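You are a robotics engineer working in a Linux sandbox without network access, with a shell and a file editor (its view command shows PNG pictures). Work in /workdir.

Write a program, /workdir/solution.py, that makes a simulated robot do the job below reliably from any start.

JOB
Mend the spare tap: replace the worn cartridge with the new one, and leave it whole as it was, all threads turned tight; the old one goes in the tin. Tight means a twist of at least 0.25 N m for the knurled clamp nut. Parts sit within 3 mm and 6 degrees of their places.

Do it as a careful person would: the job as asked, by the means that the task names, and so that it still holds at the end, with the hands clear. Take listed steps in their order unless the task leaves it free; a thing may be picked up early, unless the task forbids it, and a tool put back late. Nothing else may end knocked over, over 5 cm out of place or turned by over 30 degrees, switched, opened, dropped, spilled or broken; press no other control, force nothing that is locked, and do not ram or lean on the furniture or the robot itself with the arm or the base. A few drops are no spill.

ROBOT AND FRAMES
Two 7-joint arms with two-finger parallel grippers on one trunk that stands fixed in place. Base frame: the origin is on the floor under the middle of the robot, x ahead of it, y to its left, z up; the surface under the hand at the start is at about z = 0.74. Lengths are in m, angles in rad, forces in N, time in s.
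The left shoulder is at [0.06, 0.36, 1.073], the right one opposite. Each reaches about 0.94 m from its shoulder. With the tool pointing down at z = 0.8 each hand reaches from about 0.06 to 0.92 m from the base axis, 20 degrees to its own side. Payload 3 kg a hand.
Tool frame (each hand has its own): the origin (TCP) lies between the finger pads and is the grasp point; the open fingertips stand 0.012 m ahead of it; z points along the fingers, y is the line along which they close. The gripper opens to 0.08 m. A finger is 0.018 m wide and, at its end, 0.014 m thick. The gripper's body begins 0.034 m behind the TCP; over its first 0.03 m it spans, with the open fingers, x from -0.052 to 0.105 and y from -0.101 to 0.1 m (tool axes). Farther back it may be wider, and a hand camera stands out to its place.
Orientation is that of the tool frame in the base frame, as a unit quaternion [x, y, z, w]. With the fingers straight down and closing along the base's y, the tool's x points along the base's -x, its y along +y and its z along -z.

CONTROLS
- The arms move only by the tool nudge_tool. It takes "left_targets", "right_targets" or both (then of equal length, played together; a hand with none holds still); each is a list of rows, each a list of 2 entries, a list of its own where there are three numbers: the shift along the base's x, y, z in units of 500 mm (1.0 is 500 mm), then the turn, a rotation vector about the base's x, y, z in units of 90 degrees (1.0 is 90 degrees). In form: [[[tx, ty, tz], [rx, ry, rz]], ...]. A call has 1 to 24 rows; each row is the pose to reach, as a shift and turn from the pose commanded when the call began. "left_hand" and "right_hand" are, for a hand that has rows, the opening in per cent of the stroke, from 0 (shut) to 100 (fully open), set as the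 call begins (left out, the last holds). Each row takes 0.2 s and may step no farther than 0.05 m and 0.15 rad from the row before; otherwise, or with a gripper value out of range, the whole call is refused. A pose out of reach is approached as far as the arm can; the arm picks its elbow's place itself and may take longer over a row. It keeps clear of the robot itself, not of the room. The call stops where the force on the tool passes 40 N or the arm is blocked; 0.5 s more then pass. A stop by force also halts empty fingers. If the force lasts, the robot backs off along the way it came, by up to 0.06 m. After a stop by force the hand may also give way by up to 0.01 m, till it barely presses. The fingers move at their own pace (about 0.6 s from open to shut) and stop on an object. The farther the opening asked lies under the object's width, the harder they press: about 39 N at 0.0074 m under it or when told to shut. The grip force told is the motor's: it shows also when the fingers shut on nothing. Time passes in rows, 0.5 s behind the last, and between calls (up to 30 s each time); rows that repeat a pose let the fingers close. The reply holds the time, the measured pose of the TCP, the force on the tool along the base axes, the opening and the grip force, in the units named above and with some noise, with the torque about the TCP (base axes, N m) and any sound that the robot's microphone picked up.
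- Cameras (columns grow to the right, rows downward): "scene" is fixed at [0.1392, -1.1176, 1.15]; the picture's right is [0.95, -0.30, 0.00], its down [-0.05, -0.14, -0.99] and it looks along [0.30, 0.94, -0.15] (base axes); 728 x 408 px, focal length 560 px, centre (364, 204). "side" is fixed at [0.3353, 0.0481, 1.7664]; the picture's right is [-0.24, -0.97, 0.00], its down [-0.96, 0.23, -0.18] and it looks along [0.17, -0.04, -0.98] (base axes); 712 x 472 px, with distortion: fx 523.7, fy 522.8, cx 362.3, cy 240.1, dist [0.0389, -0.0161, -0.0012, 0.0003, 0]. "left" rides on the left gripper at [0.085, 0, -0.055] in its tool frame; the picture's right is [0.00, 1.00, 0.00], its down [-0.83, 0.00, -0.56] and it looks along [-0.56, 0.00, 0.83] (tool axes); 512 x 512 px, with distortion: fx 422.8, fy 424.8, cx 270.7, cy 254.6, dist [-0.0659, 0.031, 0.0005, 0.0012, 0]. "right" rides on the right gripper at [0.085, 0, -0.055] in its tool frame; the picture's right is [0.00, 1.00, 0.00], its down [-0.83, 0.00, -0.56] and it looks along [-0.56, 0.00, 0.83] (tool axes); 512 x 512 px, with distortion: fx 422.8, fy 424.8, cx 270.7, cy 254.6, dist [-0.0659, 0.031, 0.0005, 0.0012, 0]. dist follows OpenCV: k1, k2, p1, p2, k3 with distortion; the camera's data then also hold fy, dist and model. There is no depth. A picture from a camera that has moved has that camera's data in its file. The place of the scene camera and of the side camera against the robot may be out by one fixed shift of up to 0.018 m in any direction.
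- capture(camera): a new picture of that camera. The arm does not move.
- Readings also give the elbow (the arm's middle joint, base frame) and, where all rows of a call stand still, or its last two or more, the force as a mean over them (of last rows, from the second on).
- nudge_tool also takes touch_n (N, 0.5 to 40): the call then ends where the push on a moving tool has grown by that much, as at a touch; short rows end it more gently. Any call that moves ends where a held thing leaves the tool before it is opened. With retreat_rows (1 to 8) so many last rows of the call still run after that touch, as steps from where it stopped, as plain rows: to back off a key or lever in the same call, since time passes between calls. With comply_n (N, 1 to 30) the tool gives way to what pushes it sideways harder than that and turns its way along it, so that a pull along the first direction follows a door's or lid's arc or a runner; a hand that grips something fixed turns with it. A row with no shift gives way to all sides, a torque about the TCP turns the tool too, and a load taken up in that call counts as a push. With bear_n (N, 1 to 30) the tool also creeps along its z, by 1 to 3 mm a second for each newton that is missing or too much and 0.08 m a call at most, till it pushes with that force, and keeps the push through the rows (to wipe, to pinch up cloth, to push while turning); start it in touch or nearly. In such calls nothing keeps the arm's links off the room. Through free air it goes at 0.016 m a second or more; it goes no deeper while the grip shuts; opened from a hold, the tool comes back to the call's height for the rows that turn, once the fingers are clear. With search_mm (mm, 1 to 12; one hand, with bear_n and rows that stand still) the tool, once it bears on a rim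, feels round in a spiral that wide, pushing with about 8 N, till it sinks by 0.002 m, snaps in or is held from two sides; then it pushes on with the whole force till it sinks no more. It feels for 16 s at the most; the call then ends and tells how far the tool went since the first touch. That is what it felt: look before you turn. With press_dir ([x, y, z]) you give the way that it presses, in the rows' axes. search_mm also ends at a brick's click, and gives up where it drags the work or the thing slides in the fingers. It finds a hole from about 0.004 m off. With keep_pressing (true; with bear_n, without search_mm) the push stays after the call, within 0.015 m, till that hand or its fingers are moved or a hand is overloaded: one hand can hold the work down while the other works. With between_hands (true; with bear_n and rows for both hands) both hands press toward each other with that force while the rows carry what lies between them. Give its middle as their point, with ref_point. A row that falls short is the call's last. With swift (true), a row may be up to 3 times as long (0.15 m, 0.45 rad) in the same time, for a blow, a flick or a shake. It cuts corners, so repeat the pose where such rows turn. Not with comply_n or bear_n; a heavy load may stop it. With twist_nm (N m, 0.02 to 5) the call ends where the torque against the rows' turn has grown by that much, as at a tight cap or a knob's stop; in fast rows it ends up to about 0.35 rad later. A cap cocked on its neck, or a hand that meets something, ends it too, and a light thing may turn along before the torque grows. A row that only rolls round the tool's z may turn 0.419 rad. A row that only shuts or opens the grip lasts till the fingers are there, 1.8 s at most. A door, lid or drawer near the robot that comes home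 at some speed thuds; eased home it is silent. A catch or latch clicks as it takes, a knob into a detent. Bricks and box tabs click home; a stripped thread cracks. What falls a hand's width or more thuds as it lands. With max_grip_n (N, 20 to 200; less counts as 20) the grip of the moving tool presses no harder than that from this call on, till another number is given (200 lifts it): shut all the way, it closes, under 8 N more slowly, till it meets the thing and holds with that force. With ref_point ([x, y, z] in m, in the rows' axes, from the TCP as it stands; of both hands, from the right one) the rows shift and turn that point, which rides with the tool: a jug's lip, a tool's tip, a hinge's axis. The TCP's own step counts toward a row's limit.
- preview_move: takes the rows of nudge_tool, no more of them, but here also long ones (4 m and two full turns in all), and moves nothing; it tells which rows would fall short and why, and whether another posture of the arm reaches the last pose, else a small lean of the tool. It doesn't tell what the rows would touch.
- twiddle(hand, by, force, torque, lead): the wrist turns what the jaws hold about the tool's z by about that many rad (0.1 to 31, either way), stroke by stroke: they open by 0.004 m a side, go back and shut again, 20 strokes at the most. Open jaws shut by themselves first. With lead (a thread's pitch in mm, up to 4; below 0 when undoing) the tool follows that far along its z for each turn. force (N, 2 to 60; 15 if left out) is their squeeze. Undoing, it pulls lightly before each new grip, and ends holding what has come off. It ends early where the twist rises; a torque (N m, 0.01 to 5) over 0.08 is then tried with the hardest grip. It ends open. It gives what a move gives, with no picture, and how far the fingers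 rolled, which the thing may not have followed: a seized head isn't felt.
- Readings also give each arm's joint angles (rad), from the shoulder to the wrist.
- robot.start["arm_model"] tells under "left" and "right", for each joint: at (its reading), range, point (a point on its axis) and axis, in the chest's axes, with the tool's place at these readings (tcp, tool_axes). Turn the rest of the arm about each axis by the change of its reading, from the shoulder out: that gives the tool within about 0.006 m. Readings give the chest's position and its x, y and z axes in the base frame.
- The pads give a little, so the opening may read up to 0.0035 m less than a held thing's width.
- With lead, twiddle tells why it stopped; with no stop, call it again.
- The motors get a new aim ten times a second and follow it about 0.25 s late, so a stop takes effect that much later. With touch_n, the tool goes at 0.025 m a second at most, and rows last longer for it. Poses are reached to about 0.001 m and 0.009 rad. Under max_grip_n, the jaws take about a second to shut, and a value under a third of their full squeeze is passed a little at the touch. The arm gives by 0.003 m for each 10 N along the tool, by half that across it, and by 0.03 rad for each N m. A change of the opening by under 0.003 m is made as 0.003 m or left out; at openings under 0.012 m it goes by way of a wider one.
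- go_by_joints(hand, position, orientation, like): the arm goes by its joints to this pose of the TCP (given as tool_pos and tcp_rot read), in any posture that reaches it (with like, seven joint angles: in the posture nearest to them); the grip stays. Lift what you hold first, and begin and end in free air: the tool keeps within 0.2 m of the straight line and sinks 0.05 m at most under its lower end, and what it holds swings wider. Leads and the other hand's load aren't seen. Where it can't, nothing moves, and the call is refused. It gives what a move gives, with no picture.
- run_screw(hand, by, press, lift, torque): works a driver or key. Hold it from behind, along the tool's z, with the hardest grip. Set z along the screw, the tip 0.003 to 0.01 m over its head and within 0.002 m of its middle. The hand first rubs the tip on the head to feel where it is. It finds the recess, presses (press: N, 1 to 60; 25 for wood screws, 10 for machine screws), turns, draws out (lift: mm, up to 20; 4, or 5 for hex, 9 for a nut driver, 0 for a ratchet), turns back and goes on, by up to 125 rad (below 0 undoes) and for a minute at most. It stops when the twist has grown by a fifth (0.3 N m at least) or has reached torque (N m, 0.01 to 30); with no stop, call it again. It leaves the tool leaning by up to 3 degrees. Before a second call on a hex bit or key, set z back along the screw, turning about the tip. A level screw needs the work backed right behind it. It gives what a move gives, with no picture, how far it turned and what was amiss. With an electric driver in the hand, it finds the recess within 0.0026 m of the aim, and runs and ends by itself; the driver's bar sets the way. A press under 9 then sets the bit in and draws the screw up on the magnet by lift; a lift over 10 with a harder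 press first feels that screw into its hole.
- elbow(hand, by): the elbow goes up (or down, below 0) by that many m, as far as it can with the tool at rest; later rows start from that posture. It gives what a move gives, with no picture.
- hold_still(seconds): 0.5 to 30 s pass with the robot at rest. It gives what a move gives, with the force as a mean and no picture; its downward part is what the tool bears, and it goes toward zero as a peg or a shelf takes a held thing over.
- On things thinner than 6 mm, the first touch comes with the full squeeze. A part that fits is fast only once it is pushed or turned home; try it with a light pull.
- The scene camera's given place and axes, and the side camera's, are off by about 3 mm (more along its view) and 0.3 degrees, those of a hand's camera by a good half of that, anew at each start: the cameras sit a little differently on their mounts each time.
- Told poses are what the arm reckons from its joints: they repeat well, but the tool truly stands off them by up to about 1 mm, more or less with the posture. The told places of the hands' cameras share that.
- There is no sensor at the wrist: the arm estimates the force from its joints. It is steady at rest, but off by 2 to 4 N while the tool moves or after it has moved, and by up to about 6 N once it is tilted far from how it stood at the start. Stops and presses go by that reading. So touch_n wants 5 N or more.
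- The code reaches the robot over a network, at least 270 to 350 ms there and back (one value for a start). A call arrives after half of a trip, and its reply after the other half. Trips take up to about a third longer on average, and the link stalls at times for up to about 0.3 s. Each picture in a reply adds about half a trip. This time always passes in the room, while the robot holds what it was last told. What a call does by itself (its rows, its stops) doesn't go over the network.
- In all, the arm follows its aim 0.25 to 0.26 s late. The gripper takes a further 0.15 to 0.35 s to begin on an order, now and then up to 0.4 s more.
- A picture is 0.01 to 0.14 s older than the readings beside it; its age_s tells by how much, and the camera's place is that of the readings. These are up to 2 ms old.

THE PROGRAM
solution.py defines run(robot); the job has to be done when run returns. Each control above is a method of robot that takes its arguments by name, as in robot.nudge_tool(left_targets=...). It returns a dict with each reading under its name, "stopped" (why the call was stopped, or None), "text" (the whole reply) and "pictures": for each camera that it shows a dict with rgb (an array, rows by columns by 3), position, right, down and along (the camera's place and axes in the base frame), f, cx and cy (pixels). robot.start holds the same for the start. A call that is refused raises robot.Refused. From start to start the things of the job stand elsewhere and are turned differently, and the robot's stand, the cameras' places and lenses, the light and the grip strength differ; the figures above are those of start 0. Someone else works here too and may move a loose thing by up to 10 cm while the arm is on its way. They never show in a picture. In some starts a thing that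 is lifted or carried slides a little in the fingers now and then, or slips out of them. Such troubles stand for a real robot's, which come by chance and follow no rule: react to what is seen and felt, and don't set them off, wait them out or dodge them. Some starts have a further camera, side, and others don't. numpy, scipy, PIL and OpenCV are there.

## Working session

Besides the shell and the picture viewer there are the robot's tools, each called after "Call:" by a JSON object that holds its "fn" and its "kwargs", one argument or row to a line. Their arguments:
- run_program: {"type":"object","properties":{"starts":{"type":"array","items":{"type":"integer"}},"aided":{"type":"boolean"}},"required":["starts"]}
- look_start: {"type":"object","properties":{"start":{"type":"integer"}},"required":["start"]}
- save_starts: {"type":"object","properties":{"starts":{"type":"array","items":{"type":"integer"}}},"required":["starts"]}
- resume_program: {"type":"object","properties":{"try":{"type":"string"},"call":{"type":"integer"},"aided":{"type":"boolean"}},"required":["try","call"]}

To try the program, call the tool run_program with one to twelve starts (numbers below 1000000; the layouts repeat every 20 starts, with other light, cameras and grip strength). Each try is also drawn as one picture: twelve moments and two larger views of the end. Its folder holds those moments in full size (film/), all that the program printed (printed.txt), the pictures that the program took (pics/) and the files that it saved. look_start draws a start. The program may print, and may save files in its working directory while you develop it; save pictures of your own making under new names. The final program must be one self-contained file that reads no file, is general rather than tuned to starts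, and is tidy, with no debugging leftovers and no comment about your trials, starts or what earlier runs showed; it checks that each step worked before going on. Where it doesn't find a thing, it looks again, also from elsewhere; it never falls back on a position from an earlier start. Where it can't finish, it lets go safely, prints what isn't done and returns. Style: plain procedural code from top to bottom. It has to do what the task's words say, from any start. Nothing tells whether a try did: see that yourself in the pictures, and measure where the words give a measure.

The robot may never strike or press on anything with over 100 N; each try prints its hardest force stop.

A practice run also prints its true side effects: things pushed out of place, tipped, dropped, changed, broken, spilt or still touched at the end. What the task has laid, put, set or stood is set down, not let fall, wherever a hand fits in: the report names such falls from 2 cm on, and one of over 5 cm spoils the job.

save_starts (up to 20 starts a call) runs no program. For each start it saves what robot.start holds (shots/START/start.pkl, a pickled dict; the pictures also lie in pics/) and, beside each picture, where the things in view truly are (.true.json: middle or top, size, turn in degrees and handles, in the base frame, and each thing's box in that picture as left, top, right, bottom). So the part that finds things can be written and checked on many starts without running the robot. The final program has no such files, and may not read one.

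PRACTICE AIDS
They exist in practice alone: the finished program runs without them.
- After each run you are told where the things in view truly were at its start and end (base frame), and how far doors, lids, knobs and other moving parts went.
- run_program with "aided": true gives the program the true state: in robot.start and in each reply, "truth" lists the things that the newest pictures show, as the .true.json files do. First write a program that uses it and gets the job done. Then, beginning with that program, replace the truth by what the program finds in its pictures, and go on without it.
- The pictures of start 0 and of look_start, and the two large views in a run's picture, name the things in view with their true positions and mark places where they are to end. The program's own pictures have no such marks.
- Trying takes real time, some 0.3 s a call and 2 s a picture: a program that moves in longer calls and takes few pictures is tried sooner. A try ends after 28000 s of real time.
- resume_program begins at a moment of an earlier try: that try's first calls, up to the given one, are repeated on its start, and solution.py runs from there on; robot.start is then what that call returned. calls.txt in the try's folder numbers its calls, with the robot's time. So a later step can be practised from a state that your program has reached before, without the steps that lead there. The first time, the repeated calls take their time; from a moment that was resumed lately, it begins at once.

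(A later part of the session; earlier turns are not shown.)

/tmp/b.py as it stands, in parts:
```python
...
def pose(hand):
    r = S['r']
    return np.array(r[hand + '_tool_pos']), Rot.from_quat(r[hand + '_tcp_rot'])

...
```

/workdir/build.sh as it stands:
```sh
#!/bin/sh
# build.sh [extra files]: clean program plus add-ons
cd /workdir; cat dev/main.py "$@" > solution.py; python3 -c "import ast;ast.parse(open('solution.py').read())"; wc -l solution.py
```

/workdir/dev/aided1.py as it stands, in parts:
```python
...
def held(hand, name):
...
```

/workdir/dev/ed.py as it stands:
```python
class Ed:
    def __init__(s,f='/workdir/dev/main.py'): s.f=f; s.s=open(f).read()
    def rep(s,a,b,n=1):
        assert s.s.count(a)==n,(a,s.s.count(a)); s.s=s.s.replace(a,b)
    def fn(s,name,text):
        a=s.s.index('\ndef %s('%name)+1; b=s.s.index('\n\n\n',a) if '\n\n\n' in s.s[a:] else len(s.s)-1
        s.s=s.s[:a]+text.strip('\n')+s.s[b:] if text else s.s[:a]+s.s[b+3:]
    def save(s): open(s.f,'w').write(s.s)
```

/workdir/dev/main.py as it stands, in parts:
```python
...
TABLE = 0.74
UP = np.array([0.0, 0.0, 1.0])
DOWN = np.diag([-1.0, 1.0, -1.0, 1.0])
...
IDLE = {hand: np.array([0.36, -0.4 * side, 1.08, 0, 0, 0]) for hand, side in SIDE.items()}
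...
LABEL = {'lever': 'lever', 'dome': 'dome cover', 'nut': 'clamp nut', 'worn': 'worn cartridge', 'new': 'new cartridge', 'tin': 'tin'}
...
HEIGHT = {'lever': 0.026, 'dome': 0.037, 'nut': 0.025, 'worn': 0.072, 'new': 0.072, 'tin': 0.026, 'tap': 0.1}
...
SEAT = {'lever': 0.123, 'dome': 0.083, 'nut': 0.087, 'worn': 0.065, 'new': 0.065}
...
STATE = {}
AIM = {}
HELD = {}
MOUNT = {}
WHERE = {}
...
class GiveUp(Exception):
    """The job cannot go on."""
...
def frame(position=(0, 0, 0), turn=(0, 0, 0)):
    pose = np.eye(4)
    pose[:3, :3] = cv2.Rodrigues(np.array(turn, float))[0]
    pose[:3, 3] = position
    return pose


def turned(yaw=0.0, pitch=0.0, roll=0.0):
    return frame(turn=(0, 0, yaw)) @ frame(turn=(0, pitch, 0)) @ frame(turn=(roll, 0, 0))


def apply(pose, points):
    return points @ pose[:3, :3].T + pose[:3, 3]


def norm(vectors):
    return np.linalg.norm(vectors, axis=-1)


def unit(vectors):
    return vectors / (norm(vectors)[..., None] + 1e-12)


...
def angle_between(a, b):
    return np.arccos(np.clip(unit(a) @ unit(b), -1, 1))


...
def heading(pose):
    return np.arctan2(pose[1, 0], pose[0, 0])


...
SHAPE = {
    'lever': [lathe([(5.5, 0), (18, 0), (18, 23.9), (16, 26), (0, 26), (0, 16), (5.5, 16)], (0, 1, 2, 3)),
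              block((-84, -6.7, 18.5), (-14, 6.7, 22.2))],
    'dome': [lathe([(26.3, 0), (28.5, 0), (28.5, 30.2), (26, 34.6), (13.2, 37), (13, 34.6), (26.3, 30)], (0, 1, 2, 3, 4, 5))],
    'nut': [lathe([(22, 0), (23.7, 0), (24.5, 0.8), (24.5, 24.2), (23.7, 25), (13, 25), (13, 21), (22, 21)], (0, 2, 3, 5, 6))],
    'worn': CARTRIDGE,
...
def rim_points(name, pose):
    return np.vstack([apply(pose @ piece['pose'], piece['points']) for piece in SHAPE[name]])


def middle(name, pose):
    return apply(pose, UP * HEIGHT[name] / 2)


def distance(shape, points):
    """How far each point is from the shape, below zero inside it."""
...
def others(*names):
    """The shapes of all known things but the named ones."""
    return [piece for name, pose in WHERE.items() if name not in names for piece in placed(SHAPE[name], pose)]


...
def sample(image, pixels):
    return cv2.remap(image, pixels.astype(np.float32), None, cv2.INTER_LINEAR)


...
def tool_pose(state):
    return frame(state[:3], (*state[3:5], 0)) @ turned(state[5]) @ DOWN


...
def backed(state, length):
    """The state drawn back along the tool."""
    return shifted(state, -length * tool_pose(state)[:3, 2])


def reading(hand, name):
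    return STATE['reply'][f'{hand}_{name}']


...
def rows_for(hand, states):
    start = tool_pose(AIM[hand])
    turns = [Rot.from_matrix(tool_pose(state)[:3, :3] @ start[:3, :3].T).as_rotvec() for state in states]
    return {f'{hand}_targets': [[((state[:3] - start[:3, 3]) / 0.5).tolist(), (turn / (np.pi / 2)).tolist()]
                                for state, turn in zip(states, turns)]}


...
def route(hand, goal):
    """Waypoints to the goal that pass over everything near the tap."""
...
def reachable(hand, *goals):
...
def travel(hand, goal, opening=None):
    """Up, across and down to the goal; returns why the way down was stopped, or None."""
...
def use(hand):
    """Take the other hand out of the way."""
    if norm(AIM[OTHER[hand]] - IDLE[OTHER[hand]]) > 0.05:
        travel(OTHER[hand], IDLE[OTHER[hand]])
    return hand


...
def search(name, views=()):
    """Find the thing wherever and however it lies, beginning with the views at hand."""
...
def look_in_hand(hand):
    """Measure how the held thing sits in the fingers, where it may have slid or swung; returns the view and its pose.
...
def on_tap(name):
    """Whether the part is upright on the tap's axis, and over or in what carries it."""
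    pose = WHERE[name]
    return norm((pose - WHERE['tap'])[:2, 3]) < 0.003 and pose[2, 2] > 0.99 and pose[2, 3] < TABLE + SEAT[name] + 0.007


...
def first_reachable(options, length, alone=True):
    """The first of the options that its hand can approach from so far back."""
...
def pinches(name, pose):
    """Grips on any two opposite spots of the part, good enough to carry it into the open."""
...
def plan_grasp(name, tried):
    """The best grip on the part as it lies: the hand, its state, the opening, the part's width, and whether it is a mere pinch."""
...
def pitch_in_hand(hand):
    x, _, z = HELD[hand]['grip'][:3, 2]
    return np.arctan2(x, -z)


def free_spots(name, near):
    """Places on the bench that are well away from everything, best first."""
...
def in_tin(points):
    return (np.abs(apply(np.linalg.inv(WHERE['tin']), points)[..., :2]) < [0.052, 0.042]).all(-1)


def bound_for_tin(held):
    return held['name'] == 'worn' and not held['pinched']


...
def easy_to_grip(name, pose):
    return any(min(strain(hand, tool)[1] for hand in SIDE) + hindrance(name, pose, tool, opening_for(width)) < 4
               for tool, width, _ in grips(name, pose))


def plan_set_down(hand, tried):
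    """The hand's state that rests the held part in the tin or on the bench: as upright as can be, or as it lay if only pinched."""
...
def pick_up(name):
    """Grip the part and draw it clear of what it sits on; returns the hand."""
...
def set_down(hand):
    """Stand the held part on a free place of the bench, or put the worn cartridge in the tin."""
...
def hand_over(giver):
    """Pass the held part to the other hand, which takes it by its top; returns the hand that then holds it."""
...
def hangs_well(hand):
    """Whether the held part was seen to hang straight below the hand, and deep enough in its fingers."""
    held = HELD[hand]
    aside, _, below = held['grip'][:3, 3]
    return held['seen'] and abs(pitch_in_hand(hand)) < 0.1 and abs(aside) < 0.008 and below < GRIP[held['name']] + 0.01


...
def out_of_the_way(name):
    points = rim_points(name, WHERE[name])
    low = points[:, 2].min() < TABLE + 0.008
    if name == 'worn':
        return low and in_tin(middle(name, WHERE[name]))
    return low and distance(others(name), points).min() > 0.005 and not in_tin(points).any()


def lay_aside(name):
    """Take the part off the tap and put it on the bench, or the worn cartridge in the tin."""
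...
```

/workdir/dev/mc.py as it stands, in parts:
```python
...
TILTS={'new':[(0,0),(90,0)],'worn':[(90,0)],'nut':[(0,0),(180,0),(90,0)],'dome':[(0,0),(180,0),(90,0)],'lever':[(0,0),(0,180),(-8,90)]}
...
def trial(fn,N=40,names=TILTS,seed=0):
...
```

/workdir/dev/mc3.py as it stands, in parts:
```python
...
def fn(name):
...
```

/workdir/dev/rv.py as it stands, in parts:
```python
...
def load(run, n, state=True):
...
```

```bash
cd /workdir; grep -n 'set_down right t=753' -A22 -B14 runs/029_start5/log.txt | cut -c1-220 | head -60; echo ======; grep -n 'fit_on nut t=747' -A24 runs/029_start7/log.txt | cut -c1-240
```

```text
519-   = reachable left -> True  
520-   mv l [ 0.3953  0.178   0.989  -0.0015 -0.0007 -0.7183] e [-0.7  1.   0.2] [-0.1 -0.1  0.2] F [-1.2, 1.5, -3.0] Tz 0.23 w 0.049 j7 0.044
521-   mv l [ 0.4187  0.0476  1.0399 -1.5725 -0.0011 -0.7168] e [-0.5  0.4  0.1] [-0.  -0.5  0.5] F [2.0, 2.1, -3.0] Tz -0.18 w 0.049 j7 -0.862
522-   = reachable right -> True  
523-   mv r [ 0.4202 -0.0671  1.0402  1.57    0.0093 -0.7815] e [-0.5 -1.  -0.3] [-0.  -0.1  0.3] F [-2.1, 6.2, 1.0] Tz -0.41 w 0.0645 j7 -0.236
524-   mv r [ 0.4199 -0.0121  1.0401  1.57    0.0093 -0.7815] e [-0.9 -0.4 -0.4] [-0.1  0.1  0.3] F [-5.0, 3.6, -0.2] Tz -0.59 w 0.0645 j7 -0.248
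525-   mv r [ 0.4185  0.03    1.0402  1.57    0.0093 -0.7815] e [-0.9 -0.8 -0.6] [-0.1  0.1  0.3] F [-3.1, 3.8, 1.4] Tz -0.18 w 0.0645 j7 -0.26
526-   mv r [ 0.4185  0.03    1.0402  1.57    0.0093 -0.7815] e [ 0.1 -0.4  0.5] [ 0.2 -0.1  0.4] F [-0.9, 4.8, 0.8] Tz -0.54 w 0.0488 j7 -0.262
527-   mv l [ 0.4187  0.0476  1.0399 -1.5725 -0.0011 -0.7168] e [-0.8  1.1 -0.2] [-0.  -0.8  0.7] F [1.8, 4.3, 1.0] Tz -0.08 w 0.065 j7 -0.862
528-   mv l [ 0.4186  0.1576  1.0397 -1.5725 -0.0011 -0.7168] e [-1.1  1.2 -0. ] [-0.  -0.8  0.7] F [2.4, 1.3, -0.6] Tz -0.23 w 0.065 j7 -0.857
529-   mv l [0.36 0.4  1.08 0.   0.   0.  ] e [-0.7  0.9  0.5] [ 0.3 -0.7  0.2] F [1.9, 1.5, 0.6] Tz 0.03 w 0.065 j7 0.244
530-   mv l [0.36 0.4  1.08 0.   0.   0.  ] e [-0.4 -0.4 -0.6] [-0.   0.   0.1] F [2.0, -0.2, 1.0] Tz 0.08 w 0.065 j7 0.251
531- < hand_over -> right  
532- = look_in_hand right -> [v101, [0.4176 0.0259 1.0397] tilt 90.8 yaw -0.7] seen True merit [0.49, 0.5, 0.15, 0.17] grip [ 0.1 -0.5 -3.7] pitch -178.6 TRUE [0.418, 0.041, 1.04] foot 1.013 tilt 90 yaw 90.0 
533: > set_down right t=753
534-   = reachable right -> False  
535-   = reachable right -> False  
536-   = reachable right -> False  
537-   = reachable right -> False  
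538-   = reachable right -> False  
539-   = reachable right -> False  
540-   = reachable right -> False  
541-   = reachable right -> False  
542-   = reachable right -> False  
543-   = reachable right -> False  
544-   = reachable right -> False  
545-   = reachable right -> False  
546-   = reachable right -> False  
547-   = reachable right -> False  
548-   = reachable right -> False  
549-   = reachable right -> False  
550-   = reachable right -> False  
551-   = reachable right -> False  
552-   = reachable right -> False  
553-   = reachable right -> False  
554-   = reachable right -> False  
555-   = reachable right -> False  
556-   = reachable right -> False  
557-   = reachable right -> False  
558-   = reachable right -> False  
559-   = plan_set_down right -> None  
560-   !! GiveUp in set_down: there is no place in reach to put the clamp nut
561- > withdraw t=753
562:   > set_down right t=753
563-     = reachable right -> False  
564-     = reachable right -> False  
565-     = reachable right -> False  
566-     = reachable right -> False  
567-     = reachable right -> False  
568-     = reachable right -> False  
569-     = reachable right -> False  
570-     = reachable right -> False  
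571-     = reachable right -> False  
572-     = reachable right -> False  
573-     = reachable right -> False  
574-     = reachable right -> False  
575-     = reachable right -> False  
576-     = reachable right -> False  
577-     = reachable right -> False  
578-     = reachable right -> False  
======
564: > fit_on nut t=747
565-   > fetch nut t=747
566-     > pick_up nut t=747
567-       > reach_for nut t=747
568-         = reachable right -> True  
569-         = plan_grasp nut -> [right, [ 0.4986 -0.0443  0.7585  0.0993 -0.2422  0.3891], 0.0560, 0.0460, True]  cpu 3.5
570-         mv r [ 0.491  -0.0474  0.9047  0.0993 -0.2422  0.3891] e [-0.4 -0.5  0.1] [ 0.  -0.2 -0.1] F [1.9, 0.0, -0.3] Tz -0.06 w 0.056 j7 0.567
571-         mv r [ 0.491  -0.0474  0.7891  0.0993 -0.2422  0.3891] e [-0.2 -0.2 -0.2] [ 0.1 -0.2 -0.2] F [0.8, 0.0, 0.7] Tz -0.06 w 0.056 j7 0.979
572-         = track nut -> True v101 merit 0.59 [ 0.5203 -0.0355  0.7403] tilt 0.0 yaw -0.0 TRUE [0.521, -0.036, 0.753] foot 0.740 tilt 0 yaw 178.0 
573-         mv r [ 0.4905 -0.0478  0.7894  0.0993 -0.2422  0.3892] e [ 0.3  0.2 -0.5] [ 0.1 -0.2 -0.2] F [0.9, 0.0, 0.5] Tz -0.07 w 0.056 j7 0.979
574-         mv r [ 0.4981 -0.0447  0.7588  0.0985 -0.2423  0.3892] e [-0.4 -0.1 -0.2] [ 0.2 -0.2 -0.2] F [0.1, 0.5, 1.4] Tz -0.05 w 0.056 j7 1.033
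575-         = track nut -> True v102 merit 0.60 [ 0.5192 -0.0359  0.7402] tilt 0.0 yaw -0.0 TRUE [0.521, -0.036, 0.753] foot 0.740 tilt 0 yaw 178.0 
576-         mv r [ 0.4981 -0.0447  0.7588  0.0985 -0.2423  0.3892] e [-0.4  0.1 -0.4] [-0.2 -0.1  0. ] F [1.0, 0.0, -0.4] Tz 0.09 w 0.0 j7 1.033
577-         mv r [ 0.4981 -0.0447  0.7588  0.0985 -0.2423  0.3892] e [-0.4  0.1 -0.4] [-0.2 -0.1  0. ] F [0.9, 0.0, -0.3] Tz 0.09 w 0.0563 j7 1.033
578-         mv r [ 0.4885 -0.0486  0.7975  0.0985 -0.2423  0.3892] e [-0.1  0.  -0.8] [-0.3 -0.3 -0.1] F [0.9, 0.3, -0.3] Tz -0.14 w 0.0563 j7 0.958
579-         > search nut t=771
580-           mv r [ 0.4885 -0.0486  0.9047  0.0985 -0.2423  0.3892] e [-0.  -0.4 -0.1] [-0.2 -0.2 -0.1] F [0.7, -1.4, -0.9] Tz -0.04 w 0.0563 j7 0.581
581-           mv r [ 0.5192 -0.0359  1.04    0.      0.     -0.3731] e [-0.4 -0.3 -0.2] [-0.1  0.  -0.1] F [1.3, -1.1, -0.6] Tz -0.14 w 0.0563 j7 1.021
582-           mv r [ 0.5192 -0.0359  1.04    0.      0.      0.9602] e [-0.2 -0.2 -0.3] [0.1 0.1 0. ] F [1.2, -0.1, -0.7] Tz -0.09 w 0.0563 j7 -0.312
583-           mv r [ 0.5192 -0.0359  1.04    0.      0.      2.2935] e [-0.6  0.2 -0.3] [-0.1  0.   0.1] F [1.1, -1.9, -1.0] Tz -0.13 w 0.0563 j7 -1.641
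584-           mv r [ 0.5192 -0.0359  1.04    0.      0.      3.6269] e [-0.6 -0.5  0.1] [-0.   0.1  0.2] F [0.9, 0.3, 1.6] Tz 0.04 w 0.0563 j7 -2.974
585-           = best_poses nut -> [[0.7617, [ 0.5314 -0.0306  0.7375] tilt 0.0 yaw -0.0], [0.4390, [ 0.5314 -0.0309  0.7663] tilt 174.9 yaw 179.7], [0.1804, [ 0.5311 -0.0198  0.7417] tilt 4.4 yaw 0.1], [0.1620, [ 0.5358 -0.0179  0.7352] ti
586-           = best_poses nut -> [[0.0993, [0.534  0.0542 0.8303] tilt 169.8 yaw 179.4], [0.0943, [0.5344 0.0544 0.8292] tilt 169.8 yaw 179.6], [0.0568, [0.5308 0.0483 0.8085] tilt 22.8 yaw -0.9]]  
587-           mv r [ 0.5314 -0.0306  0.94    0.      0.      3.6223] e [-0.9  0.1 -0.2] [-0.   0.1  0.2] F [0.1, 0.9, 1.2] Tz -0.33 w 0.0563 j7 -2.843
588-           mv r [ 0.5314 -0.0306  0.94    0.      0.      1.6223] e [-0.4 -0.2 -0.2] [ 0.2 -0.2  0.1] F [0.5, 0.7, 0.6] Tz 0.01 w 0.0563 j7 -0.922
```

```bash
cd /workdir; grep -n preview runs/029_start5/calls.txt | sed -n '1,200p' | awk -F: '{print $1}' | tr '\n' ' ' | cut -c1-600; echo; grep -E ' 75[0-4]\.' runs/029_start5/calls.txt | head -8 | cut -c1-200; grep -n 'tin \[' runs/029_start5/log.txt | head -2 | cut -c1-200;  grep -nE '^ +tap \[' runs/029_start5/log.txt | head -1
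```

```text
37 46 57 68 80 117 128 140 151 163 188 198 199 200 213 223 227 386 387 408 409 419 422 433 434 435 436 437 438 439 440 441 442 443 444 445 446 447 448 449 450 451 452 453 454 455 456 457 458 459 460 461 462 463 464 465 466 467 468 469 470 471 472 473 474 475 476 477 478 479 480 481 482 

430 752.1 s nudge_tool
431 753.4 s nudge_tool
432 753.7 s capture
433 754.8 s preview_move
33:   tin [0.5346 0.1197 0.74  ] tilt 0.0 yaw 101.4 TRUE [0.534, 0.119, 0.753] foot 0.740 tilt 0 yaw -78.0
27:   tap [0.5332 0.     0.74  ] tilt 0.0 yaw -0.0 
```

```bash
cd /workdir; cat > /tmp/t1.py <<'EOF'

import pickle
def run(robot):
    STATE.update(robot=robot, reply=robot.start)
    d = pickle.load(open('/workdir/runs/029_start5/v101.pkl', 'rb'))
    WHERE.update(d['WHERE']); HELD.update(d['HELD']); AIM.update(d['AIM']); MOUNT.update(d['MOUNT'])
    STATE['map'] = pickle.load(open('/workdir/runs/029_start5/map.pkl', 'rb'))
    real = robot.preview_move
    n = [0]
    def reach(hand, *goals):
        states = [AIM[hand], *route(hand, goals[0]), *goals[1:]]
        states = [state for a, b in zip(states, states[1:]) for state in np.linspace(a, b, 5)[1:]]
        try: t = real(**rows_for(hand, states))['text']
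        except robot.Refused as e: t = 'REFUSED ' + str(e)
        n[0] += 1
        if n[0] < 4: print(np.round(goals[-1], 3), t[:700])
        else: print(np.round(goals[-1], 3), t[:50])
        return 'every row' in t and n[0] > 5 or n[0] > 7
    globals()['reachable'] = reach
    plan_set_down('right', [])
EOF
cat dev/main.py /tmp/t1.py > solution.py
```

```text
(no output)
```

Call:
{"fn": "resume_program", "kwargs": {
  "try": "029_start5",
  "call": 431
}}

```text
start 5: the program ran to its end; ended at 757 s after 8 calls; force stops 0; side effects: st nut is still touched; picture: runs/030_start5/film.png
truly, at the start (base frame, m): new cartridge middle [0.347, -0.05, 0.776], turned 147.0 degrees; dome cover middle [0.533, 0.0, 0.842], turned -90.0 degrees; spare tap lever middle [0.5, 0.0, 0.876], turned -90.0 degrees; scrap tray top [0.534, 0.119, 0.744], turned -168.0 degrees; swivel spout middle [0.48, 0.282, 0.825], turned -90.0 degrees; filter housing middle [0.623, 0.29, 0.798], turned -90.0 degrees; filter housing middle [0.623, 0.38, 0.798], turned -90.0 degrees; spout holder middle [0.498, 0.282, 0.751], turned -90.0 degrees; tin middle [0.534, 0.119, 0.753], turned -168.0 degrees; filter housing middle [0.623, 0.47, 0.798], turned -90.0 degrees; centring ring middle [0.383, 0.294, 0.746], turned -90.0 degrees; leaflet middle [0.772, -0.006, 0.873], turned -86.0 degrees; centring ring middle [0.383, 0.372, 0.746], turned -90.0 degrees; filter base middle [0.503, 0.51, 0.763], turned -90.0 degrees
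truly, at the end (base frame, m): new cartridge middle [0.533, 0.0, 0.841], turned 14.0 degrees; knurled clamp nut middle [0.418, 0.041, 1.04], turned 0.0 degrees; dome cover middle [0.544, -0.129, 0.759], turned 156.0 degrees; spare tap lever middle [0.41, -0.136, 0.753], turned -79.0 degrees; worn cartridge middle [0.538, 0.118, 0.78], turned -26.0 degrees; scrap tray top [0.534, 0.119, 0.744], turned -168.0 degrees; swivel spout middle [0.48, 0.282, 0.825], turned -90.0 degrees; tin middle [0.534, 0.119, 0.753], turned -168.0 degrees; centring ring middle [0.383, 0.372, 0.746], turned -90.0 degrees; centring ring middle [0.383, 0.45, 0.746], turned -90.0 degrees; centring ring middle [0.383, 0.294, 0.746], turned -90.0 degrees; housing seal middle [0.383, 0.551, 0.743], turned -90.0 degrees; filter base middle [0.503, 0.51, 0.763], turned -90.0 degrees; filter housing middle [0.623, 0.38, 0.798], turned -90.0 degrees; spout holder middle [0.498, 0.282, 0.751], turned -90.0 degrees; filter housing middle [0.623, 0.47, 0.798], turned -90.0 degrees
truly, parts that move: brown pizza box left lid wing turns from 90 (shut) to 0 (open) degrees: 0 at the start, 0 to 0 on the way, 0 at the end; brown pizza box left back ear turns from 90 (shut) to 0 (open) degrees: 0 at the start, 0 to 0 on the way, 0 at the end; brown pizza box lid flap turns from 90 (shut) to 0 (open) degrees: 0 at the start, 0 to 0 on the way, 0 at the end; brown pizza box lid turns from 90 (shut) to 0 (open) degrees: 0 at the start, 0 to 0 on the way, 0 at the end
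[ 0.403 -0.01   0.761  0.    -0.     2.562] right hand would fall short: row 8, 9, 10, 11, 12, 13, 14, 15, 16 (row 8: joint 5, 6 at its end (1 is at the shoulder); short by 0.0 m and 0.698 rad; another posture of the arm reaches the last pose)
[ 0.403 -0.02   0.761  0.    -0.     2.562] right hand would fall short: row 8, 9, 10, 11, 12, 13, 14, 15, 16 (row 8: joint 5, 6 at its end (1 is at the shoulder); short by 0.001 m and 0.698 rad; another posture of the arm reaches the last pose)
[ 0.403 -0.03   0.761  0.    -0.     2.562] right hand would fall short: row 8, 9, 10, 11, 12, 13, 14, 15, 16 (row 8: joint 5, 6 at its end (1 is at the shoulder); short by 0.002 m and 0.681 rad; another posture of the arm reaches the last pose)
[ 0.403 -0.04   0.761  0.    -0.     2.562] right hand would fall short: row 8, 9, 10, 11, 12,
[ 0.404  0.03   0.761  0.    -0.     3.609] right hand would fall short: row 7, 8, 9, 10, 11, 
[ 0.403 -0.     0.761  0.    -0.     2.562] right hand would fall short: row 8, 9, 10, 11, 12,
[ 0.404  0.02   0.761  0.    -0.     3.609] right hand would fall short: row 7, 8, 9, 10, 11, 
[ 0.403  0.09   0.761  0.    -0.     2.562] right hand would fall short: row 8, 9, 10, 11, 12,
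```

```bash
cd /workdir; cat > /tmp/t1.py <<'EOF'

import pickle
def run(robot):
    STATE.update(robot=robot, reply=robot.start)
    d = pickle.load(open('/workdir/runs/029_start5/v101.pkl', 'rb'))
    WHERE.update(d['WHERE']); HELD.update(d['HELD']); AIM.update(d['AIM']); MOUNT.update(d['MOUNT'])
    STATE['map'] = pickle.load(open('/workdir/runs/029_start5/map.pkl', 'rb'))
    hand = 'right'
    print(reading(hand, 'joint angles'), reading('left', 'joint angles'))
    print('idle', reachable(hand, IDLE[hand]))
    for y in (0, -0.15, -0.3):
        print(y, [int(reachable(hand, np.array([0.42, y, 1.04, 0, 0, yaw]))) for yaw in np.arange(-1, 3.1, 0.5)])
    travel(hand, IDLE[hand])
    print(reading(hand, 'joint angles'))
    print(plan_set_down('right', []))
EOF
cat dev/main.py /tmp/t1.py > solution.py; grep -h -B9 '< hand_over' runs/029_start{7,8,9,10}/log.txt runs/028*/log.txt | grep -E 'mv . .* (-?1\.5[0-9]*) ' | awk '{$1=$1};1' | cut -c1-62,120-170 | awk 'NR%4==1' | head -20
```

```text
mv l [ 0.42 0.0896 1.039 -1.5741 0.0016 -1.3129] e [ 0.9 -1.5 j7 -1.038
mv l [ 0.4208 0.0899 1.0406 -1.5675 0.0085 -1.3206] e [-0.4 -0301 j7 -1.052
mv l [ 0.42 -0.0119 1.0397 -1.5675 0.0085 -1.3206] e [-0.2 0.5 j7 -1.035
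mv r [ 0.42 0.0299 1.0395 1.5705 0.0019 -0.5274] e [ 0. -0.1 -8 j7 -0.515
mv l [ 0.4215 0.0678 1.04 -1.5592 0.0261 0.7702] e [-1.2 -0.2 j7 0.59
mv r [ 0.42 -0.0467 1.0401 1.5718 -0.0116 0.7563] e [-0.3 0.7  j7 -1.873
mv r [ 0.4202 -0.0094 1.0402 1.5738 0.0011 -0.5324] e [ 0.2 0..0728 j7 -0.511
mv l [ 0.4207 0.155 1.0396 -1.5707 0.0015 -0.777 ] e [-0.4 -0.7 -1.78
mv l [ 0.418 -0.0359 1.0379 -1.5693 -0.0038 0.7894] e [ 0.3 -064 j7 -0.265
mv r [ 0.4195 -0.0641 1.0393 1.5744 -0.0024 1.8969] e [-0.4 0.18 j7 -2.985
mv l [ 0.4202 0.0439 1.0404 -1.5705 -0.0048 -0.7209] e [-0.4 -0512 j7 -1.751
mv l [ 0.419 -0.0393 1.036 -1.5658 -0.0006 0.3319] e [-0.1 -0.12 j7 -0.728
mv r [ 0.4197 -0.09 1.0398 1.5723 0.0018 1.3122] e [-0.1 0.1 06 j7 -1.374
mv r [ 0.4203 -0.0678 1.0401 1.5705 0.0041 -0.7832] e [-0.6 0.1 j7 0.948
mv r [ 0.4201 0.0297 1.0405 1.5705 0.0041 -0.7832] e [ 0.4 -0.488 j7 0.949
mv l [ 0.4199 0.0111 1.0393 -1.5695 0.0008 0.7831] e [-1.3 0.14 j7 -0.126
mv r [ 0.4199 -0.1576 1.0398 1.5751 -0.0056 0.7876] e [ 0.2 -0j7 -0.721
mv l [ 0.419 -0.0342 1.0387 -1.5757 0.0019 0.2612] e [-0.1 -0.29 j7 -0.63
mv l [ 0.4203 0.0635 1.0392 -1.5698 0.0039 0.5261] e [ 0.1 -0.22 j7 -0.403
mv r [ 0.4194 -0.0459 1.0393 1.574 -0.0079 0.6793] e [ 0.3 -0.725 j7 -1.208
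```

Call:
{"fn": "resume_program", "kwargs": {
  "try": "029_start5",
  "call": 431
}}

```text
start 5: the program ran to its end; ended at 769 s after 30 calls; force stops 0; side effects: st nut is still touched; picture: runs/031_start5/film.png
truly, at the start (base frame, m): new cartridge middle [0.347, -0.05, 0.776], turned 147.0 degrees; dome cover middle [0.533, 0.0, 0.842], turned -90.0 degrees; spare tap lever middle [0.5, 0.0, 0.876], turned -90.0 degrees; scrap tray top [0.534, 0.119, 0.744], turned -168.0 degrees; swivel spout middle [0.48, 0.282, 0.825], turned -90.0 degrees; filter housing middle [0.623, 0.29, 0.798], turned -90.0 degrees; filter housing middle [0.623, 0.38, 0.798], turned -90.0 degrees; spout holder middle [0.498, 0.282, 0.751], turned -90.0 degrees; tin middle [0.534, 0.119, 0.753], turned -168.0 degrees; filter housing middle [0.623, 0.47, 0.798], turned -90.0 degrees; centring ring middle [0.383, 0.294, 0.746], turned -90.0 degrees; leaflet middle [0.772, -0.006, 0.873], turned -86.0 degrees; centring ring middle [0.383, 0.372, 0.746], turned -90.0 degrees; filter base middle [0.503, 0.51, 0.763], turned -90.0 degrees
truly, at the end (base frame, m): new cartridge middle [0.533, 0.0, 0.841], turned 14.0 degrees; knurled clamp nut middle [0.359, -0.401, 1.07], turned 129.0 degrees; dome cover middle [0.544, -0.129, 0.759], turned 156.0 degrees; spare tap lever middle [0.41, -0.136, 0.753], turned -79.0 degrees; worn cartridge middle [0.538, 0.118, 0.78], turned -26.0 degrees; scrap tray top [0.534, 0.119, 0.744], turned -168.0 degrees; swivel spout middle [0.48, 0.282, 0.825], turned -90.0 degrees; centring ring middle [0.383, 0.372, 0.746], turned -90.0 degrees; centring ring middle [0.383, 0.45, 0.746], turned -90.0 degrees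; centring ring middle [0.383, 0.294, 0.746], turned -90.0 degrees; housing seal middle [0.383, 0.551, 0.743], turned -90.0 degrees; filter base middle [0.503, 0.51, 0.763], turned -90.0 degrees; filter housing middle [0.623, 0.38, 0.798], turned -90.0 degrees; spout holder middle [0.498, 0.282, 0.751], turned -90.0 degrees; filter housing middle [0.623, 0.47, 0.798], turned -90.0 degrees; filter housing middle [0.623, 0.29, 0.798], turned -90.0 degrees
[0.274, 0.0, 0.25, 2.552, 2.009, 1.293, -0.262] [0.445, -0.925, -0.499, 2.74, -0.41, 1.288, 0.251]
idle True
0 [1, 1, 1, 1, 1, 1, 1, 0, 0]
-0.15 [1, 1, 1, 1, 1, 1, 1, 0, 0]
-0.3 [1, 1, 1, 1, 1, 1, 1, 0, 0]
[-0.304, -0.82, 0.148, 2.752, 0.115, 1.213, -0.243]
[ 0.40320975 -0.0304912   0.76053627  0.         -0.          2.561582  ]
```

```bash
cd /workdir; cp dev/main.py dev/main_029.py; cat > /tmp/e1.py <<'EOF'
import sys; sys.path.insert(0, 'dev')
from ed import Ed
e = Ed()
e.fn('first_reachable', '''def first_reachable(options, length, alone=True):
    """The first of the options that its hand can approach from so far back."""
    failed = []
    for option in options:
        _, hand, state, *_ = option
        if len(failed) == 25:
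            break
        if not any(hand == other and norm((state - like) * [5, 5, 5, 1, 1, 1]) < 0.2 for other, like in failed):
            if reachable(use(hand) if alone else hand, backed(state, length), state):
                return option
            failed.append((hand, state))
    return None
''')
e.rep('from itertools import chain, islice, product', 'from itertools import chain, product')
e.fn('pinches', '''def pinches(name, pose):
    """Grips on any two opposite spots of the part, good enough to carry it into the open."""
    grid = np.mgrid[-85:30:2.5, -30:30:2.5, 0:73:2.5].reshape(3, -1).T / 1000
    grid = grid[np.abs(distance(SHAPE[name], grid)) < 0.0013]
    normals = unit(np.transpose([distance(SHAPE[name], grid + step) - distance(SHAPE[name], grid - step) for step in 0.002 * np.eye(3)]))
    skin, normals = apply(pose, grid - normals * distance(SHAPE[name], grid)[:, None]), normals @ pose[:3, :3].T
    x, y = pose[:2, 0 if name == 'lever' else 2]
    for yaw, lean, rise in product(np.radians(range(0, 360, 15)) + np.arctan2(y, x), np.radians([-45, -30, -15, 0, 12, 24]), (0, 0.006)):
        for along in np.arange(-0.078, 0.08, 0.006):
            tool = frame(middle(name, pose) + UP * rise, UP * yaw) @ frame((along, 0, 0), (0, lean, 0)) @ DOWN
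            across, closing, depth = ((skin - tool[:3, 3]) @ tool[:3, :3]).T
            between = closing[(np.abs(across) < 0.012) & (depth < 0.015)]
            if len(between) > 10 and np.ptp(between) < 0.074:
                on_pads, facing = (np.abs(across) < 0.007) & (np.abs(depth) < 0.01), normals @ tool[:3, 1]
                if all((on_pads & (side * facing > 0.96) & (side * closing > (side * between).max() - 0.0015)).any() for side in (1, -1)):
                    yield tool @ frame((0, (between.max() + between.min()) / 2, 0)), np.ptp(between), 3 + 10 * abs(along) + 40 * rise
''')
e.rep('''            return option[1:]
    raise GiveUp(f'there is no room to grip the {LABEL[name]} where it lies')
''', '''            return option[1:]
    return None
''')
e.rep('''the opening, the part's width, and whether it is a mere pinch."""''', '''the opening, the part's width, and whether it is a mere pinch."""''')
e.rep('''    return held['name'] == 'worn' and not held['pinched']
''', '''    return held['name'] == 'worn' and not held['pinched'] and not held['in the way']
''')
e.rep('''    HELD[hand] = dict(name=name, grip=np.linalg.inv(tool) @ WHERE.pop(name), width=reading(hand, 'grip_width'),
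                      pinched=pinched, lean=np.arcsin(tool[2, 0]))
''', '''    HELD[hand] = dict(name=name, grip=np.linalg.inv(tool) @ WHERE.pop(name), width=reading(hand, 'grip_width'),
                      pinched=pinched, lean=np.arcsin(tool[2, 0]), away_from=None)


def make_room(name):
    """Move the nearest loose part that is in the way of gripping this one."""
    centre = middle(name, WHERE[name])
    gaps = {other: norm(middle(other, WHERE[other]) - centre) for other in SEAT if other != name and other not in STATE['moved']}
    for other in sorted(gaps, key=gaps.get):
        if gaps[other] < 0.14 and not on_tap(other) and easy_to_grip(other, WHERE[other]):
            STATE['moved'].append(other)
            hand = pick_up(other)
            HELD[hand]['away_from'] = centre
            set_down(hand)
            return
    raise GiveUp(f'there is no room to grip the {LABEL[name]} where it lies')
''')
e.rep("""not held['pinched'] and not held['in the way']""", """not held['pinched'] and held['away_from'] is None""")
e.rep('''        hand, goal, opening, width, pinched = plan_grasp(name, tried)
''', '''        plan = plan_grasp(name, tried)
        if plan is None:
            make_room(name)
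            continue
        hand, goal, opening, width, pinched = plan
''')
e.rep('''        spots = free_spots(name, AIM[hand][:3])
''', '''        spots = free_spots(name, AIM[hand][:3], held['away_from'])
''')
e.rep('''def free_spots(name, near):''', '''def free_spots(name, near, away_from):''')
e.rep('''    score -= in_tin(spots)
''', '''    score -= in_tin(spots)
    if away_from is not None:
        score += np.minimum(norm(spots - away_from) - 0.16, 0)
''')
e.rep("STATE.update(robot=robot, reply=robot.start, snapped=False)", "STATE.update(robot=robot, reply=robot.start, snapped=False, moved=[])")
e.rep('''                hand = hand_over(hand)
            if hangs_well''', '''                hand = hand_over(hand)
                travel(use(hand), IDLE[hand])
                look_in_hand(hand)
            if hangs_well''')
e.rep('''    look_in_hand(use(taker))
    return taker''', '''    return taker''')
e.fn('out_of_the_way', '''def out_of_the_way(name):
    points = rim_points(name, WHERE[name])
    low = points[:, 2].min() < TABLE + 0.008
    if name == 'worn':
        return low and in_tin(middle(name, WHERE[name]))
    return low and distance(others(name), points).min() > 0.005 and not in_tin(points).any()


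def wholly_in_tin(name):
    return out_of_the_way(name) and in_tin(rim_points(name, WHERE[name])).mean() > 0.9
''')
e.rep('''def lay_aside(name):''', '''def lay_aside(name, done=out_of_the_way):''')
e.rep('''        if out_of_the_way(name):
            return
''', '''        if done(name):
            return
''')
e.rep('''            search(thing)
    lay_aside(name)
''', '''            search(thing)
    lay_aside(name, wholly_in_tin)
''')
e.save()
EOF
python3 /tmp/e1.py; sed -n 1,60p dev/mc3.py; grep -n "take_hold\|pinched=" dev/mc*.py dev/scen.py | head
```

```text
"""Monte Carlo of the whole chain of regrips"""
import sys; sys.path.insert(0,'/workdir/dev')
from mc import *
from main import *
def fn(name):
    story=''
    for i in range(6):
        try: hand,goal,opening,width,pinched=M.plan_grasp(name,[])
        except GiveUp: return story+'none'
        tool=tool_pose(goal); AIM[hand]=goal
        HELD[hand]=dict(name=name,grip=np.linalg.inv(tool)@WHERE.pop(name),width=width,pinched=pinched,lean=np.arcsin(tool[2,0]),seen=True)
        if not pinched and name!='worn':
            if abs(pitch_in_hand(hand))>(0.9 if name=='new' else 2.95): return story+'H'
            if hangs_well(hand): return story+'ok'
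        story+='p' if pinched else 'g%d'%np.degrees(pitch_in_hand(hand))
        s=M.plan_set_down(hand,[])
        if s is None: return story+'noplace'
        if bound_for_tin(HELD[hand]): return story[:-1].rstrip('g-0123456789')+'T'
        P=tool_pose(s)@HELD.pop(hand)['grip']
        if not pinched:
            story=story.rstrip('-0123456789')
            t=np.degrees(angle_between(UP,P[:3,2]))
            if t<45: P=frame((*P[:2,3],TABLE),UP*heading(P))
            elif t>135: P=frame((*P[:2,3],TABLE+HEIGHT[name]),UP*heading(P))@turned(0,0,np.pi)
            else: return story+'tilt'
        WHERE[name]=P
    return story+'loop'
trial(fn,16,sys.argv[1].split(','))
dev/mc3.py:8:        try: hand,goal,opening,width,pinched=M.plan_grasp(name,[])
dev/mc3.py:11:        HELD[hand]=dict(name=name,grip=np.linalg.inv(tool)@WHERE.pop(name),width=width,pinched=pinched,lean=np.arcsin(tool[2,0]),seen=True)
```

```bash
cd /workdir; cat dev/mc.py; cat > dev/mc3.py <<'EOF'
"""Monte Carlo of the whole chain of regrips"""
import sys; sys.path.insert(0,'/workdir/dev')
from mc import *
from main import *
def hold(name,plan,away=None):
    hand,goal,opening,width,pinched=plan
    tool=tool_pose(goal); AIM[hand]=goal
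    HELD[hand]=dict(name=name,grip=np.linalg.inv(tool)@WHERE.pop(name),width=width,pinched=pinched,lean=np.arcsin(tool[2,0]),seen=True,away_from=away)
    return hand,pinched
def fn(name):
    story=''; moved=[]
    for i in range(7):
        plan=M.plan_grasp(name,[])
        if plan is None:
            centre = middle(name, WHERE[name])
            gaps = {other: norm(middle(other, WHERE[other]) - centre) for other in SEAT if other != name and other not in moved and other in WHERE}
            for other in sorted(gaps, key=gaps.get):
                if gaps[other] < 0.14 and not on_tap(other) and easy_to_grip(other, WHERE[other]):
                    moved.append(other); hand,_=hold(other,M.plan_grasp(other,[]),centre)
                    s=M.plan_set_down(hand,[])
                    if s is None: return story+'noplace2'
                    WHERE[other]=tool_pose(s)@HELD.pop(hand)['grip']; story+='m'; break
            else: return story+'none'
            continue
        hand,pinched=hold(name,plan)
        if not pinched and name!='worn':
            if abs(pitch_in_hand(hand))>(1.2 if name=='new' else 2.8): return story+'H'
            if hangs_well(hand): return story+'ok'
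        story+='p' if pinched else 'g%d'%np.degrees(pitch_in_hand(hand))
        s=M.plan_set_down(hand,[])
        if s is None: return story+'noplace'
        if bound_for_tin(HELD[hand]): return story[:-1].rstrip('g-0123456789')+'T'
        P=tool_pose(s)@HELD.pop(hand)['grip']
        if not pinched:
            story=story.rstrip('-0123456789')
            t=np.degrees(angle_between(UP,P[:3,2]))
            if t<45: P=frame((*P[:2,3],TABLE),UP*heading(P))
            elif t>135: P=frame((*P[:2,3],TABLE+HEIGHT[name]),UP*heading(P))@turned(0,0,np.pi)
            else: return story+'tilt'
        WHERE[name]=P
    return story+'loop'
trial(fn,16,sys.argv[1].split(','))
EOF
(timeout 560 python3 dev/mc3.py new,worn,nut > /tmp/mca.txt 2>&1 &) ; timeout 560 python3 dev/mc3.py dome,lever > /tmp/mcb.txt 2>&1; sleep 5; cut -c1-400 /tmp/mca.txt /tmp/mcb.txt
```

```text
"""Monte Carlo: how often is there a grip for a part in a random resting pose"""
import sys, pickle, collections; sys.path.insert(0,'/workdir/dev')
from rv import *
M.reachable=lambda *a:True; M.use=lambda h:h
RUNS=['026_start34','026_start35','026_start36','026_start37','026_start38','026_start39','026_start22','026_start23']
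def scenes():
    out=[]
    for r in RUNS:
        import glob
        for n in range(30,60):
            load(r,n)
            if 'worn' in M.WHERE and M.WHERE['worn'][2,3]<0.76 and len(M.WHERE)==7:
                out.append((dict(M.WHERE),M.STATE['map'],dict(M.AIM))); break
    return out
try: S=pickle.load(open('/tmp/scenes.pkl','rb'))
except Exception: S=scenes(); pickle.dump(S,open('/tmp/scenes.pkl','wb'))
TILTS={'new':[(0,0),(90,0)],'worn':[(90,0)],'nut':[(0,0),(180,0),(90,0)],'dome':[(0,0),(180,0),(90,0)],'lever':[(0,0),(0,180),(-8,90)]}
def sample(name,tilt,rng):
    W,m,A=S[rng.integers(len(S))]
    M.WHERE.clear(); M.WHERE.update(W); M.STATE['map']=m; M.AIM.update(A); M.HELD.clear()
    tap=W['tap']; M.WHERE.pop(name)
    order=['new','nut','dome','lever']
    if name=='worn': pass
    elif rng.random()<0.5 or name=='new':
        for k in order[:order.index(name)]: M.WHERE[k]=tap@M.frame(M.UP*M.SEAT[k])
    else:
        for k in ['worn']+order[1:order.index(name)]: M.WHERE[k]=tap@M.frame(M.UP*M.SEAT[k])
    while True:
        P=M.turned(rng.uniform(0,6.28),*np.radians(tilt))
        c=tap[:3,3]+[*rng.normal(0,0.075,2),0]
        P=M.frame(c-[*M.middle(name,P)[:2],M.rim_points(name,P)[:,2].min()])@P
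        d=np.abs(c-tap[:3,3])[:2]
        if d.max()<0.048: P=M.frame(M.UP*0.0062)@P
        elif M.in_tin(c): P=M.frame(M.UP*0.004)@P
        pts=M.rim_points(name,P)
        pts=np.vstack([pts,pts*[1,1,0]+M.UP*0.765]) if M.in_tin(pts).any() else pts
        if M.distance(M.others(),pts).min()>0 and M.room(pts).min()>-0.005 and M.in_tin(pts).std()==0:
            M.WHERE[name]=P; return c-tap[:3,3]
def trial(fn,N=40,names=TILTS,seed=0):
    fails=[]
    for name in names:
        for tilt in TILTS[name]:
            rng=np.random.default_rng(seed); cnt=collections.Counter()
            for i in range(N):
                c=sample(name,tilt,rng); r=fn(name); cnt[r]+=1
                if r=='none': fails.append((name,tilt,np.round(c[:2],3),bool(M.in_tin(c+M.WHERE['tap'][:3,3])),dict(M.WHERE)))
            print(name,tilt,dict(cnt),flush=True)
    return fails
def normal(name):
    try: return 'pinch' if M.plan_grasp(name,[])[4] else 'ok'
    except M.GiveUp: return 'none'
if __name__=='__main__':
    trial(normal,20,sys.argv[1].split(','))
new (0, 0) {'ok': 13, 'gok': 3}
new (90, 0) {'pH': 4, 'mnone': 3, 'H': 2, 'pgok': 3, 'mpH': 1, 'gok': 2, 'none': 1}
worn (90, 0) {'pT': 8, 'T': 4, 'mpT': 2, 'none': 2}
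nut (0, 0) {'ok': 9, 'none': 2, 'gok': 4, 'pok': 1}
nut (180, 0) {'H': 10, 'none': 3, 'gH': 3}
dome (0, 0) {'ok': 7, 'none': 1, 'mnone': 1, 'pok': 1, 'gok': 6}
dome (180, 0) {'H': 10, 'none': 3, 'gH': 3}
dome (90, 0) {'gok': 12, 'none': 1, 'pgok': 3}
lever (0, 0) {'pok': 6, 'ok': 7, 'gok': 3}
lever (0, 180) {'gH': 2, 'pH': 2, 'H': 8, 'none': 3, 'mnone': 1}
lever (-8, 90) {'pgok': 8, 'mgok': 1, 'gok': 4, 'none': 2, 'mnone': 1}
```

```bash
cd /workdir; sleep 100; cat /tmp/mca.txt | tail -1; cat > dev/mc4.py <<'EOF'
import sys; sys.path.insert(0,'/workdir/dev')
from mc import *
from main import *
out=[]
for name in sys.argv[1].split(','):
    for tilt in TILTS[name]:
        rng=np.random.default_rng(0)
        for i in range(16):
            c=sample(name,tilt,rng)
            if M.plan_grasp(name,[]) is None:
                near={o:np.round((middle(o,WHERE[o])-middle(name,WHERE[name]))[:2]*1000).astype(int).tolist() for o in WHERE if o!=name and o!='tap' and not (o in SEAT and on_tap(o)) and norm(middle(o,WHERE[o])-middle(name,WHERE[name]))<0.13}
                print(name,tilt,np.round(c[:2]*1000),'tap',np.round(WHERE['tap'][:2,3],2),'yaw %.0f'%np.degrees(np.arctan2(*WHERE[name][1::-1,0 if name=='lever' else 2])),near,flush=True)
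                out.append((name,dict(WHERE),STATE['map'],dict(AIM)))
pickle.dump(out,open('/tmp/none_%s.pkl'%sys.argv[1][:3],'wb'))
EOF
(timeout 460 python3 dev/mc4.py new,worn,nut > /tmp/mca.txt 2>&1 &) ; timeout 460 python3 dev/mc4.py dome,lever > /tmp/mcb.txt 2>&1; sleep 20; cut -c1-200 /tmp/mca.txt /tmp/mcb.txt
```

```text
nut (90, 0) {'pgok': 7, 'mpgok': 1, 'gok': 7, 'none': 1}
Traceback (most recent call last):
  File "/workdir/dev/mc4.py", line 9, in <module>
    c=sample(name,tilt,rng)
TypeError: sample() takes 2 positional arguments but 3 were given
Traceback (most recent call last):
  File "/workdir/dev/mc4.py", line 9, in <module>
    c=sample(name,tilt,rng)
TypeError: sample() takes 2 positional arguments but 3 were given
```

```bash
cd /workdir; sed -i 's/^from main import \*/from mc import sample as draw\nfrom main import */; s/c=sample(/c=draw(/' dev/mc4.py; python3 dev/mc4.py new,worn,nut > /tmp/mca.txt 2>&1 & python3 dev/mc4.py dome,lever > /tmp/mcb.txt 2>&1; wait; cut -c1-200 /tmp/mca.txt /tmp/mcb.txt
```

```text
new (90, 0) [ 78. -10.] tap [0.48 0.  ] yaw 108 {'tin': [-13, -125], 'worn': [-13, -126]}
new (90, 0) [68.  7.] tap [ 0.58 -0.1 ] yaw -127 {}
new (90, 0) [ 14. -47.] tap [ 0.58 -0.1 ] yaw 179 {'tin': [-118, 24], 'nut': [27, -92], 'worn': [-117, 24]}
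new (90, 0) [ 29. -44.] tap [ 0.48 -0.  ] yaw -139 {'tin': [35, -90], 'worn': [37, -91]}
new (90, 0) [99. -1.] tap [0.48 0.05] yaw 149 {}
worn (90, 0) [31. 78.] tap [0.48 0.05] yaw -165 {'new': [21, 53], 'dome': [-80, 62]}
worn (90, 0) [ 14. -47.] tap [0.48 0.05] yaw 179 {'tin': [50, -87]}
worn (90, 0) [44. 97.] tap [0.48 0.05] yaw -25 {'new': [9, 34], 'dome': [-93, 43]}
worn (90, 0) [ 12. -44.] tap [ 0.48 -0.  ] yaw -10 {'tin': [53, -92]}
nut (0, 0) [ 78. -10.] tap [0.48 0.  ] yaw 0 {'tin': [-13, -125]}
nut (0, 0) [99. -1.] tap [0.48 0.05] yaw 0 {}
nut (180, 0) [ 78. -10.] tap [0.48 0.  ] yaw 108 {'tin': [-13, -125]}
nut (180, 0) [127. -22.] tap [ 0.48 -0.  ] yaw -26 {'tin': [-62, -114]}
nut (180, 0) [99. -1.] tap [0.48 0.05] yaw 149 {}
nut (90, 0) [-47.   3.] tap [0.48 0.  ] yaw -24 {'lever': [-94, 55]}
nut (90, 0) [127. -22.] tap [ 0.48 -0.  ] yaw -26 {}
dome (0, 0) [ 78. -10.] tap [0.48 0.  ] yaw 0 {'tin': [-13, -125]}
dome (0, 0) [68.  7.] tap [ 0.58 -0.1 ] yaw 0 {'new': [55, 34]}
dome (180, 0) [ 78. -10.] tap [0.48 0.  ] yaw 108 {'tin': [-13, -125]}
dome (180, 0) [127. -22.] tap [ 0.48 -0.  ] yaw -26 {'tin': [-62, -114]}
dome (180, 0) [99. -1.] tap [0.48 0.05] yaw 149 {}
dome (90, 0) [99. 27.] tap [0.58 0.1 ] yaw 30 {}
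lever (0, 180) [-12. -81.] tap [ 0.58 -0.1 ] yaw -28 {'tin': [77, -54]}
lever (0, 180) [ 29. -44.] tap [0.48 0.  ] yaw -139 {'tin': [36, -91], 'worn': [36, -92]}
lever (0, 180) [ 81. -22.] tap [ 0.58 -0.1 ] yaw 131 {'new': [41, 63]}
lever (0, 180) [136.  -4.] tap [0.48 0.  ] yaw 97 {}
lever (-8, 90) [31. 78.] tap [0.48 0.05] yaw -165 {'new': [21, 53]}
lever (-8, 90) [30. 32.] tap [0.58 0.1 ] yaw 121 {}
lever (-8, 90) [127. -22.] tap [ 0.48 -0.  ] yaw -26 {'tin': [-62, -113]}
lever (-8, 90) [87. 59.] tap [0.48 0.05] yaw 124 {'new': [-35, 72]}
```

```bash
cd /workdir; ./build.sh dev/dbg.py
```

```text
1561 solution.py
```

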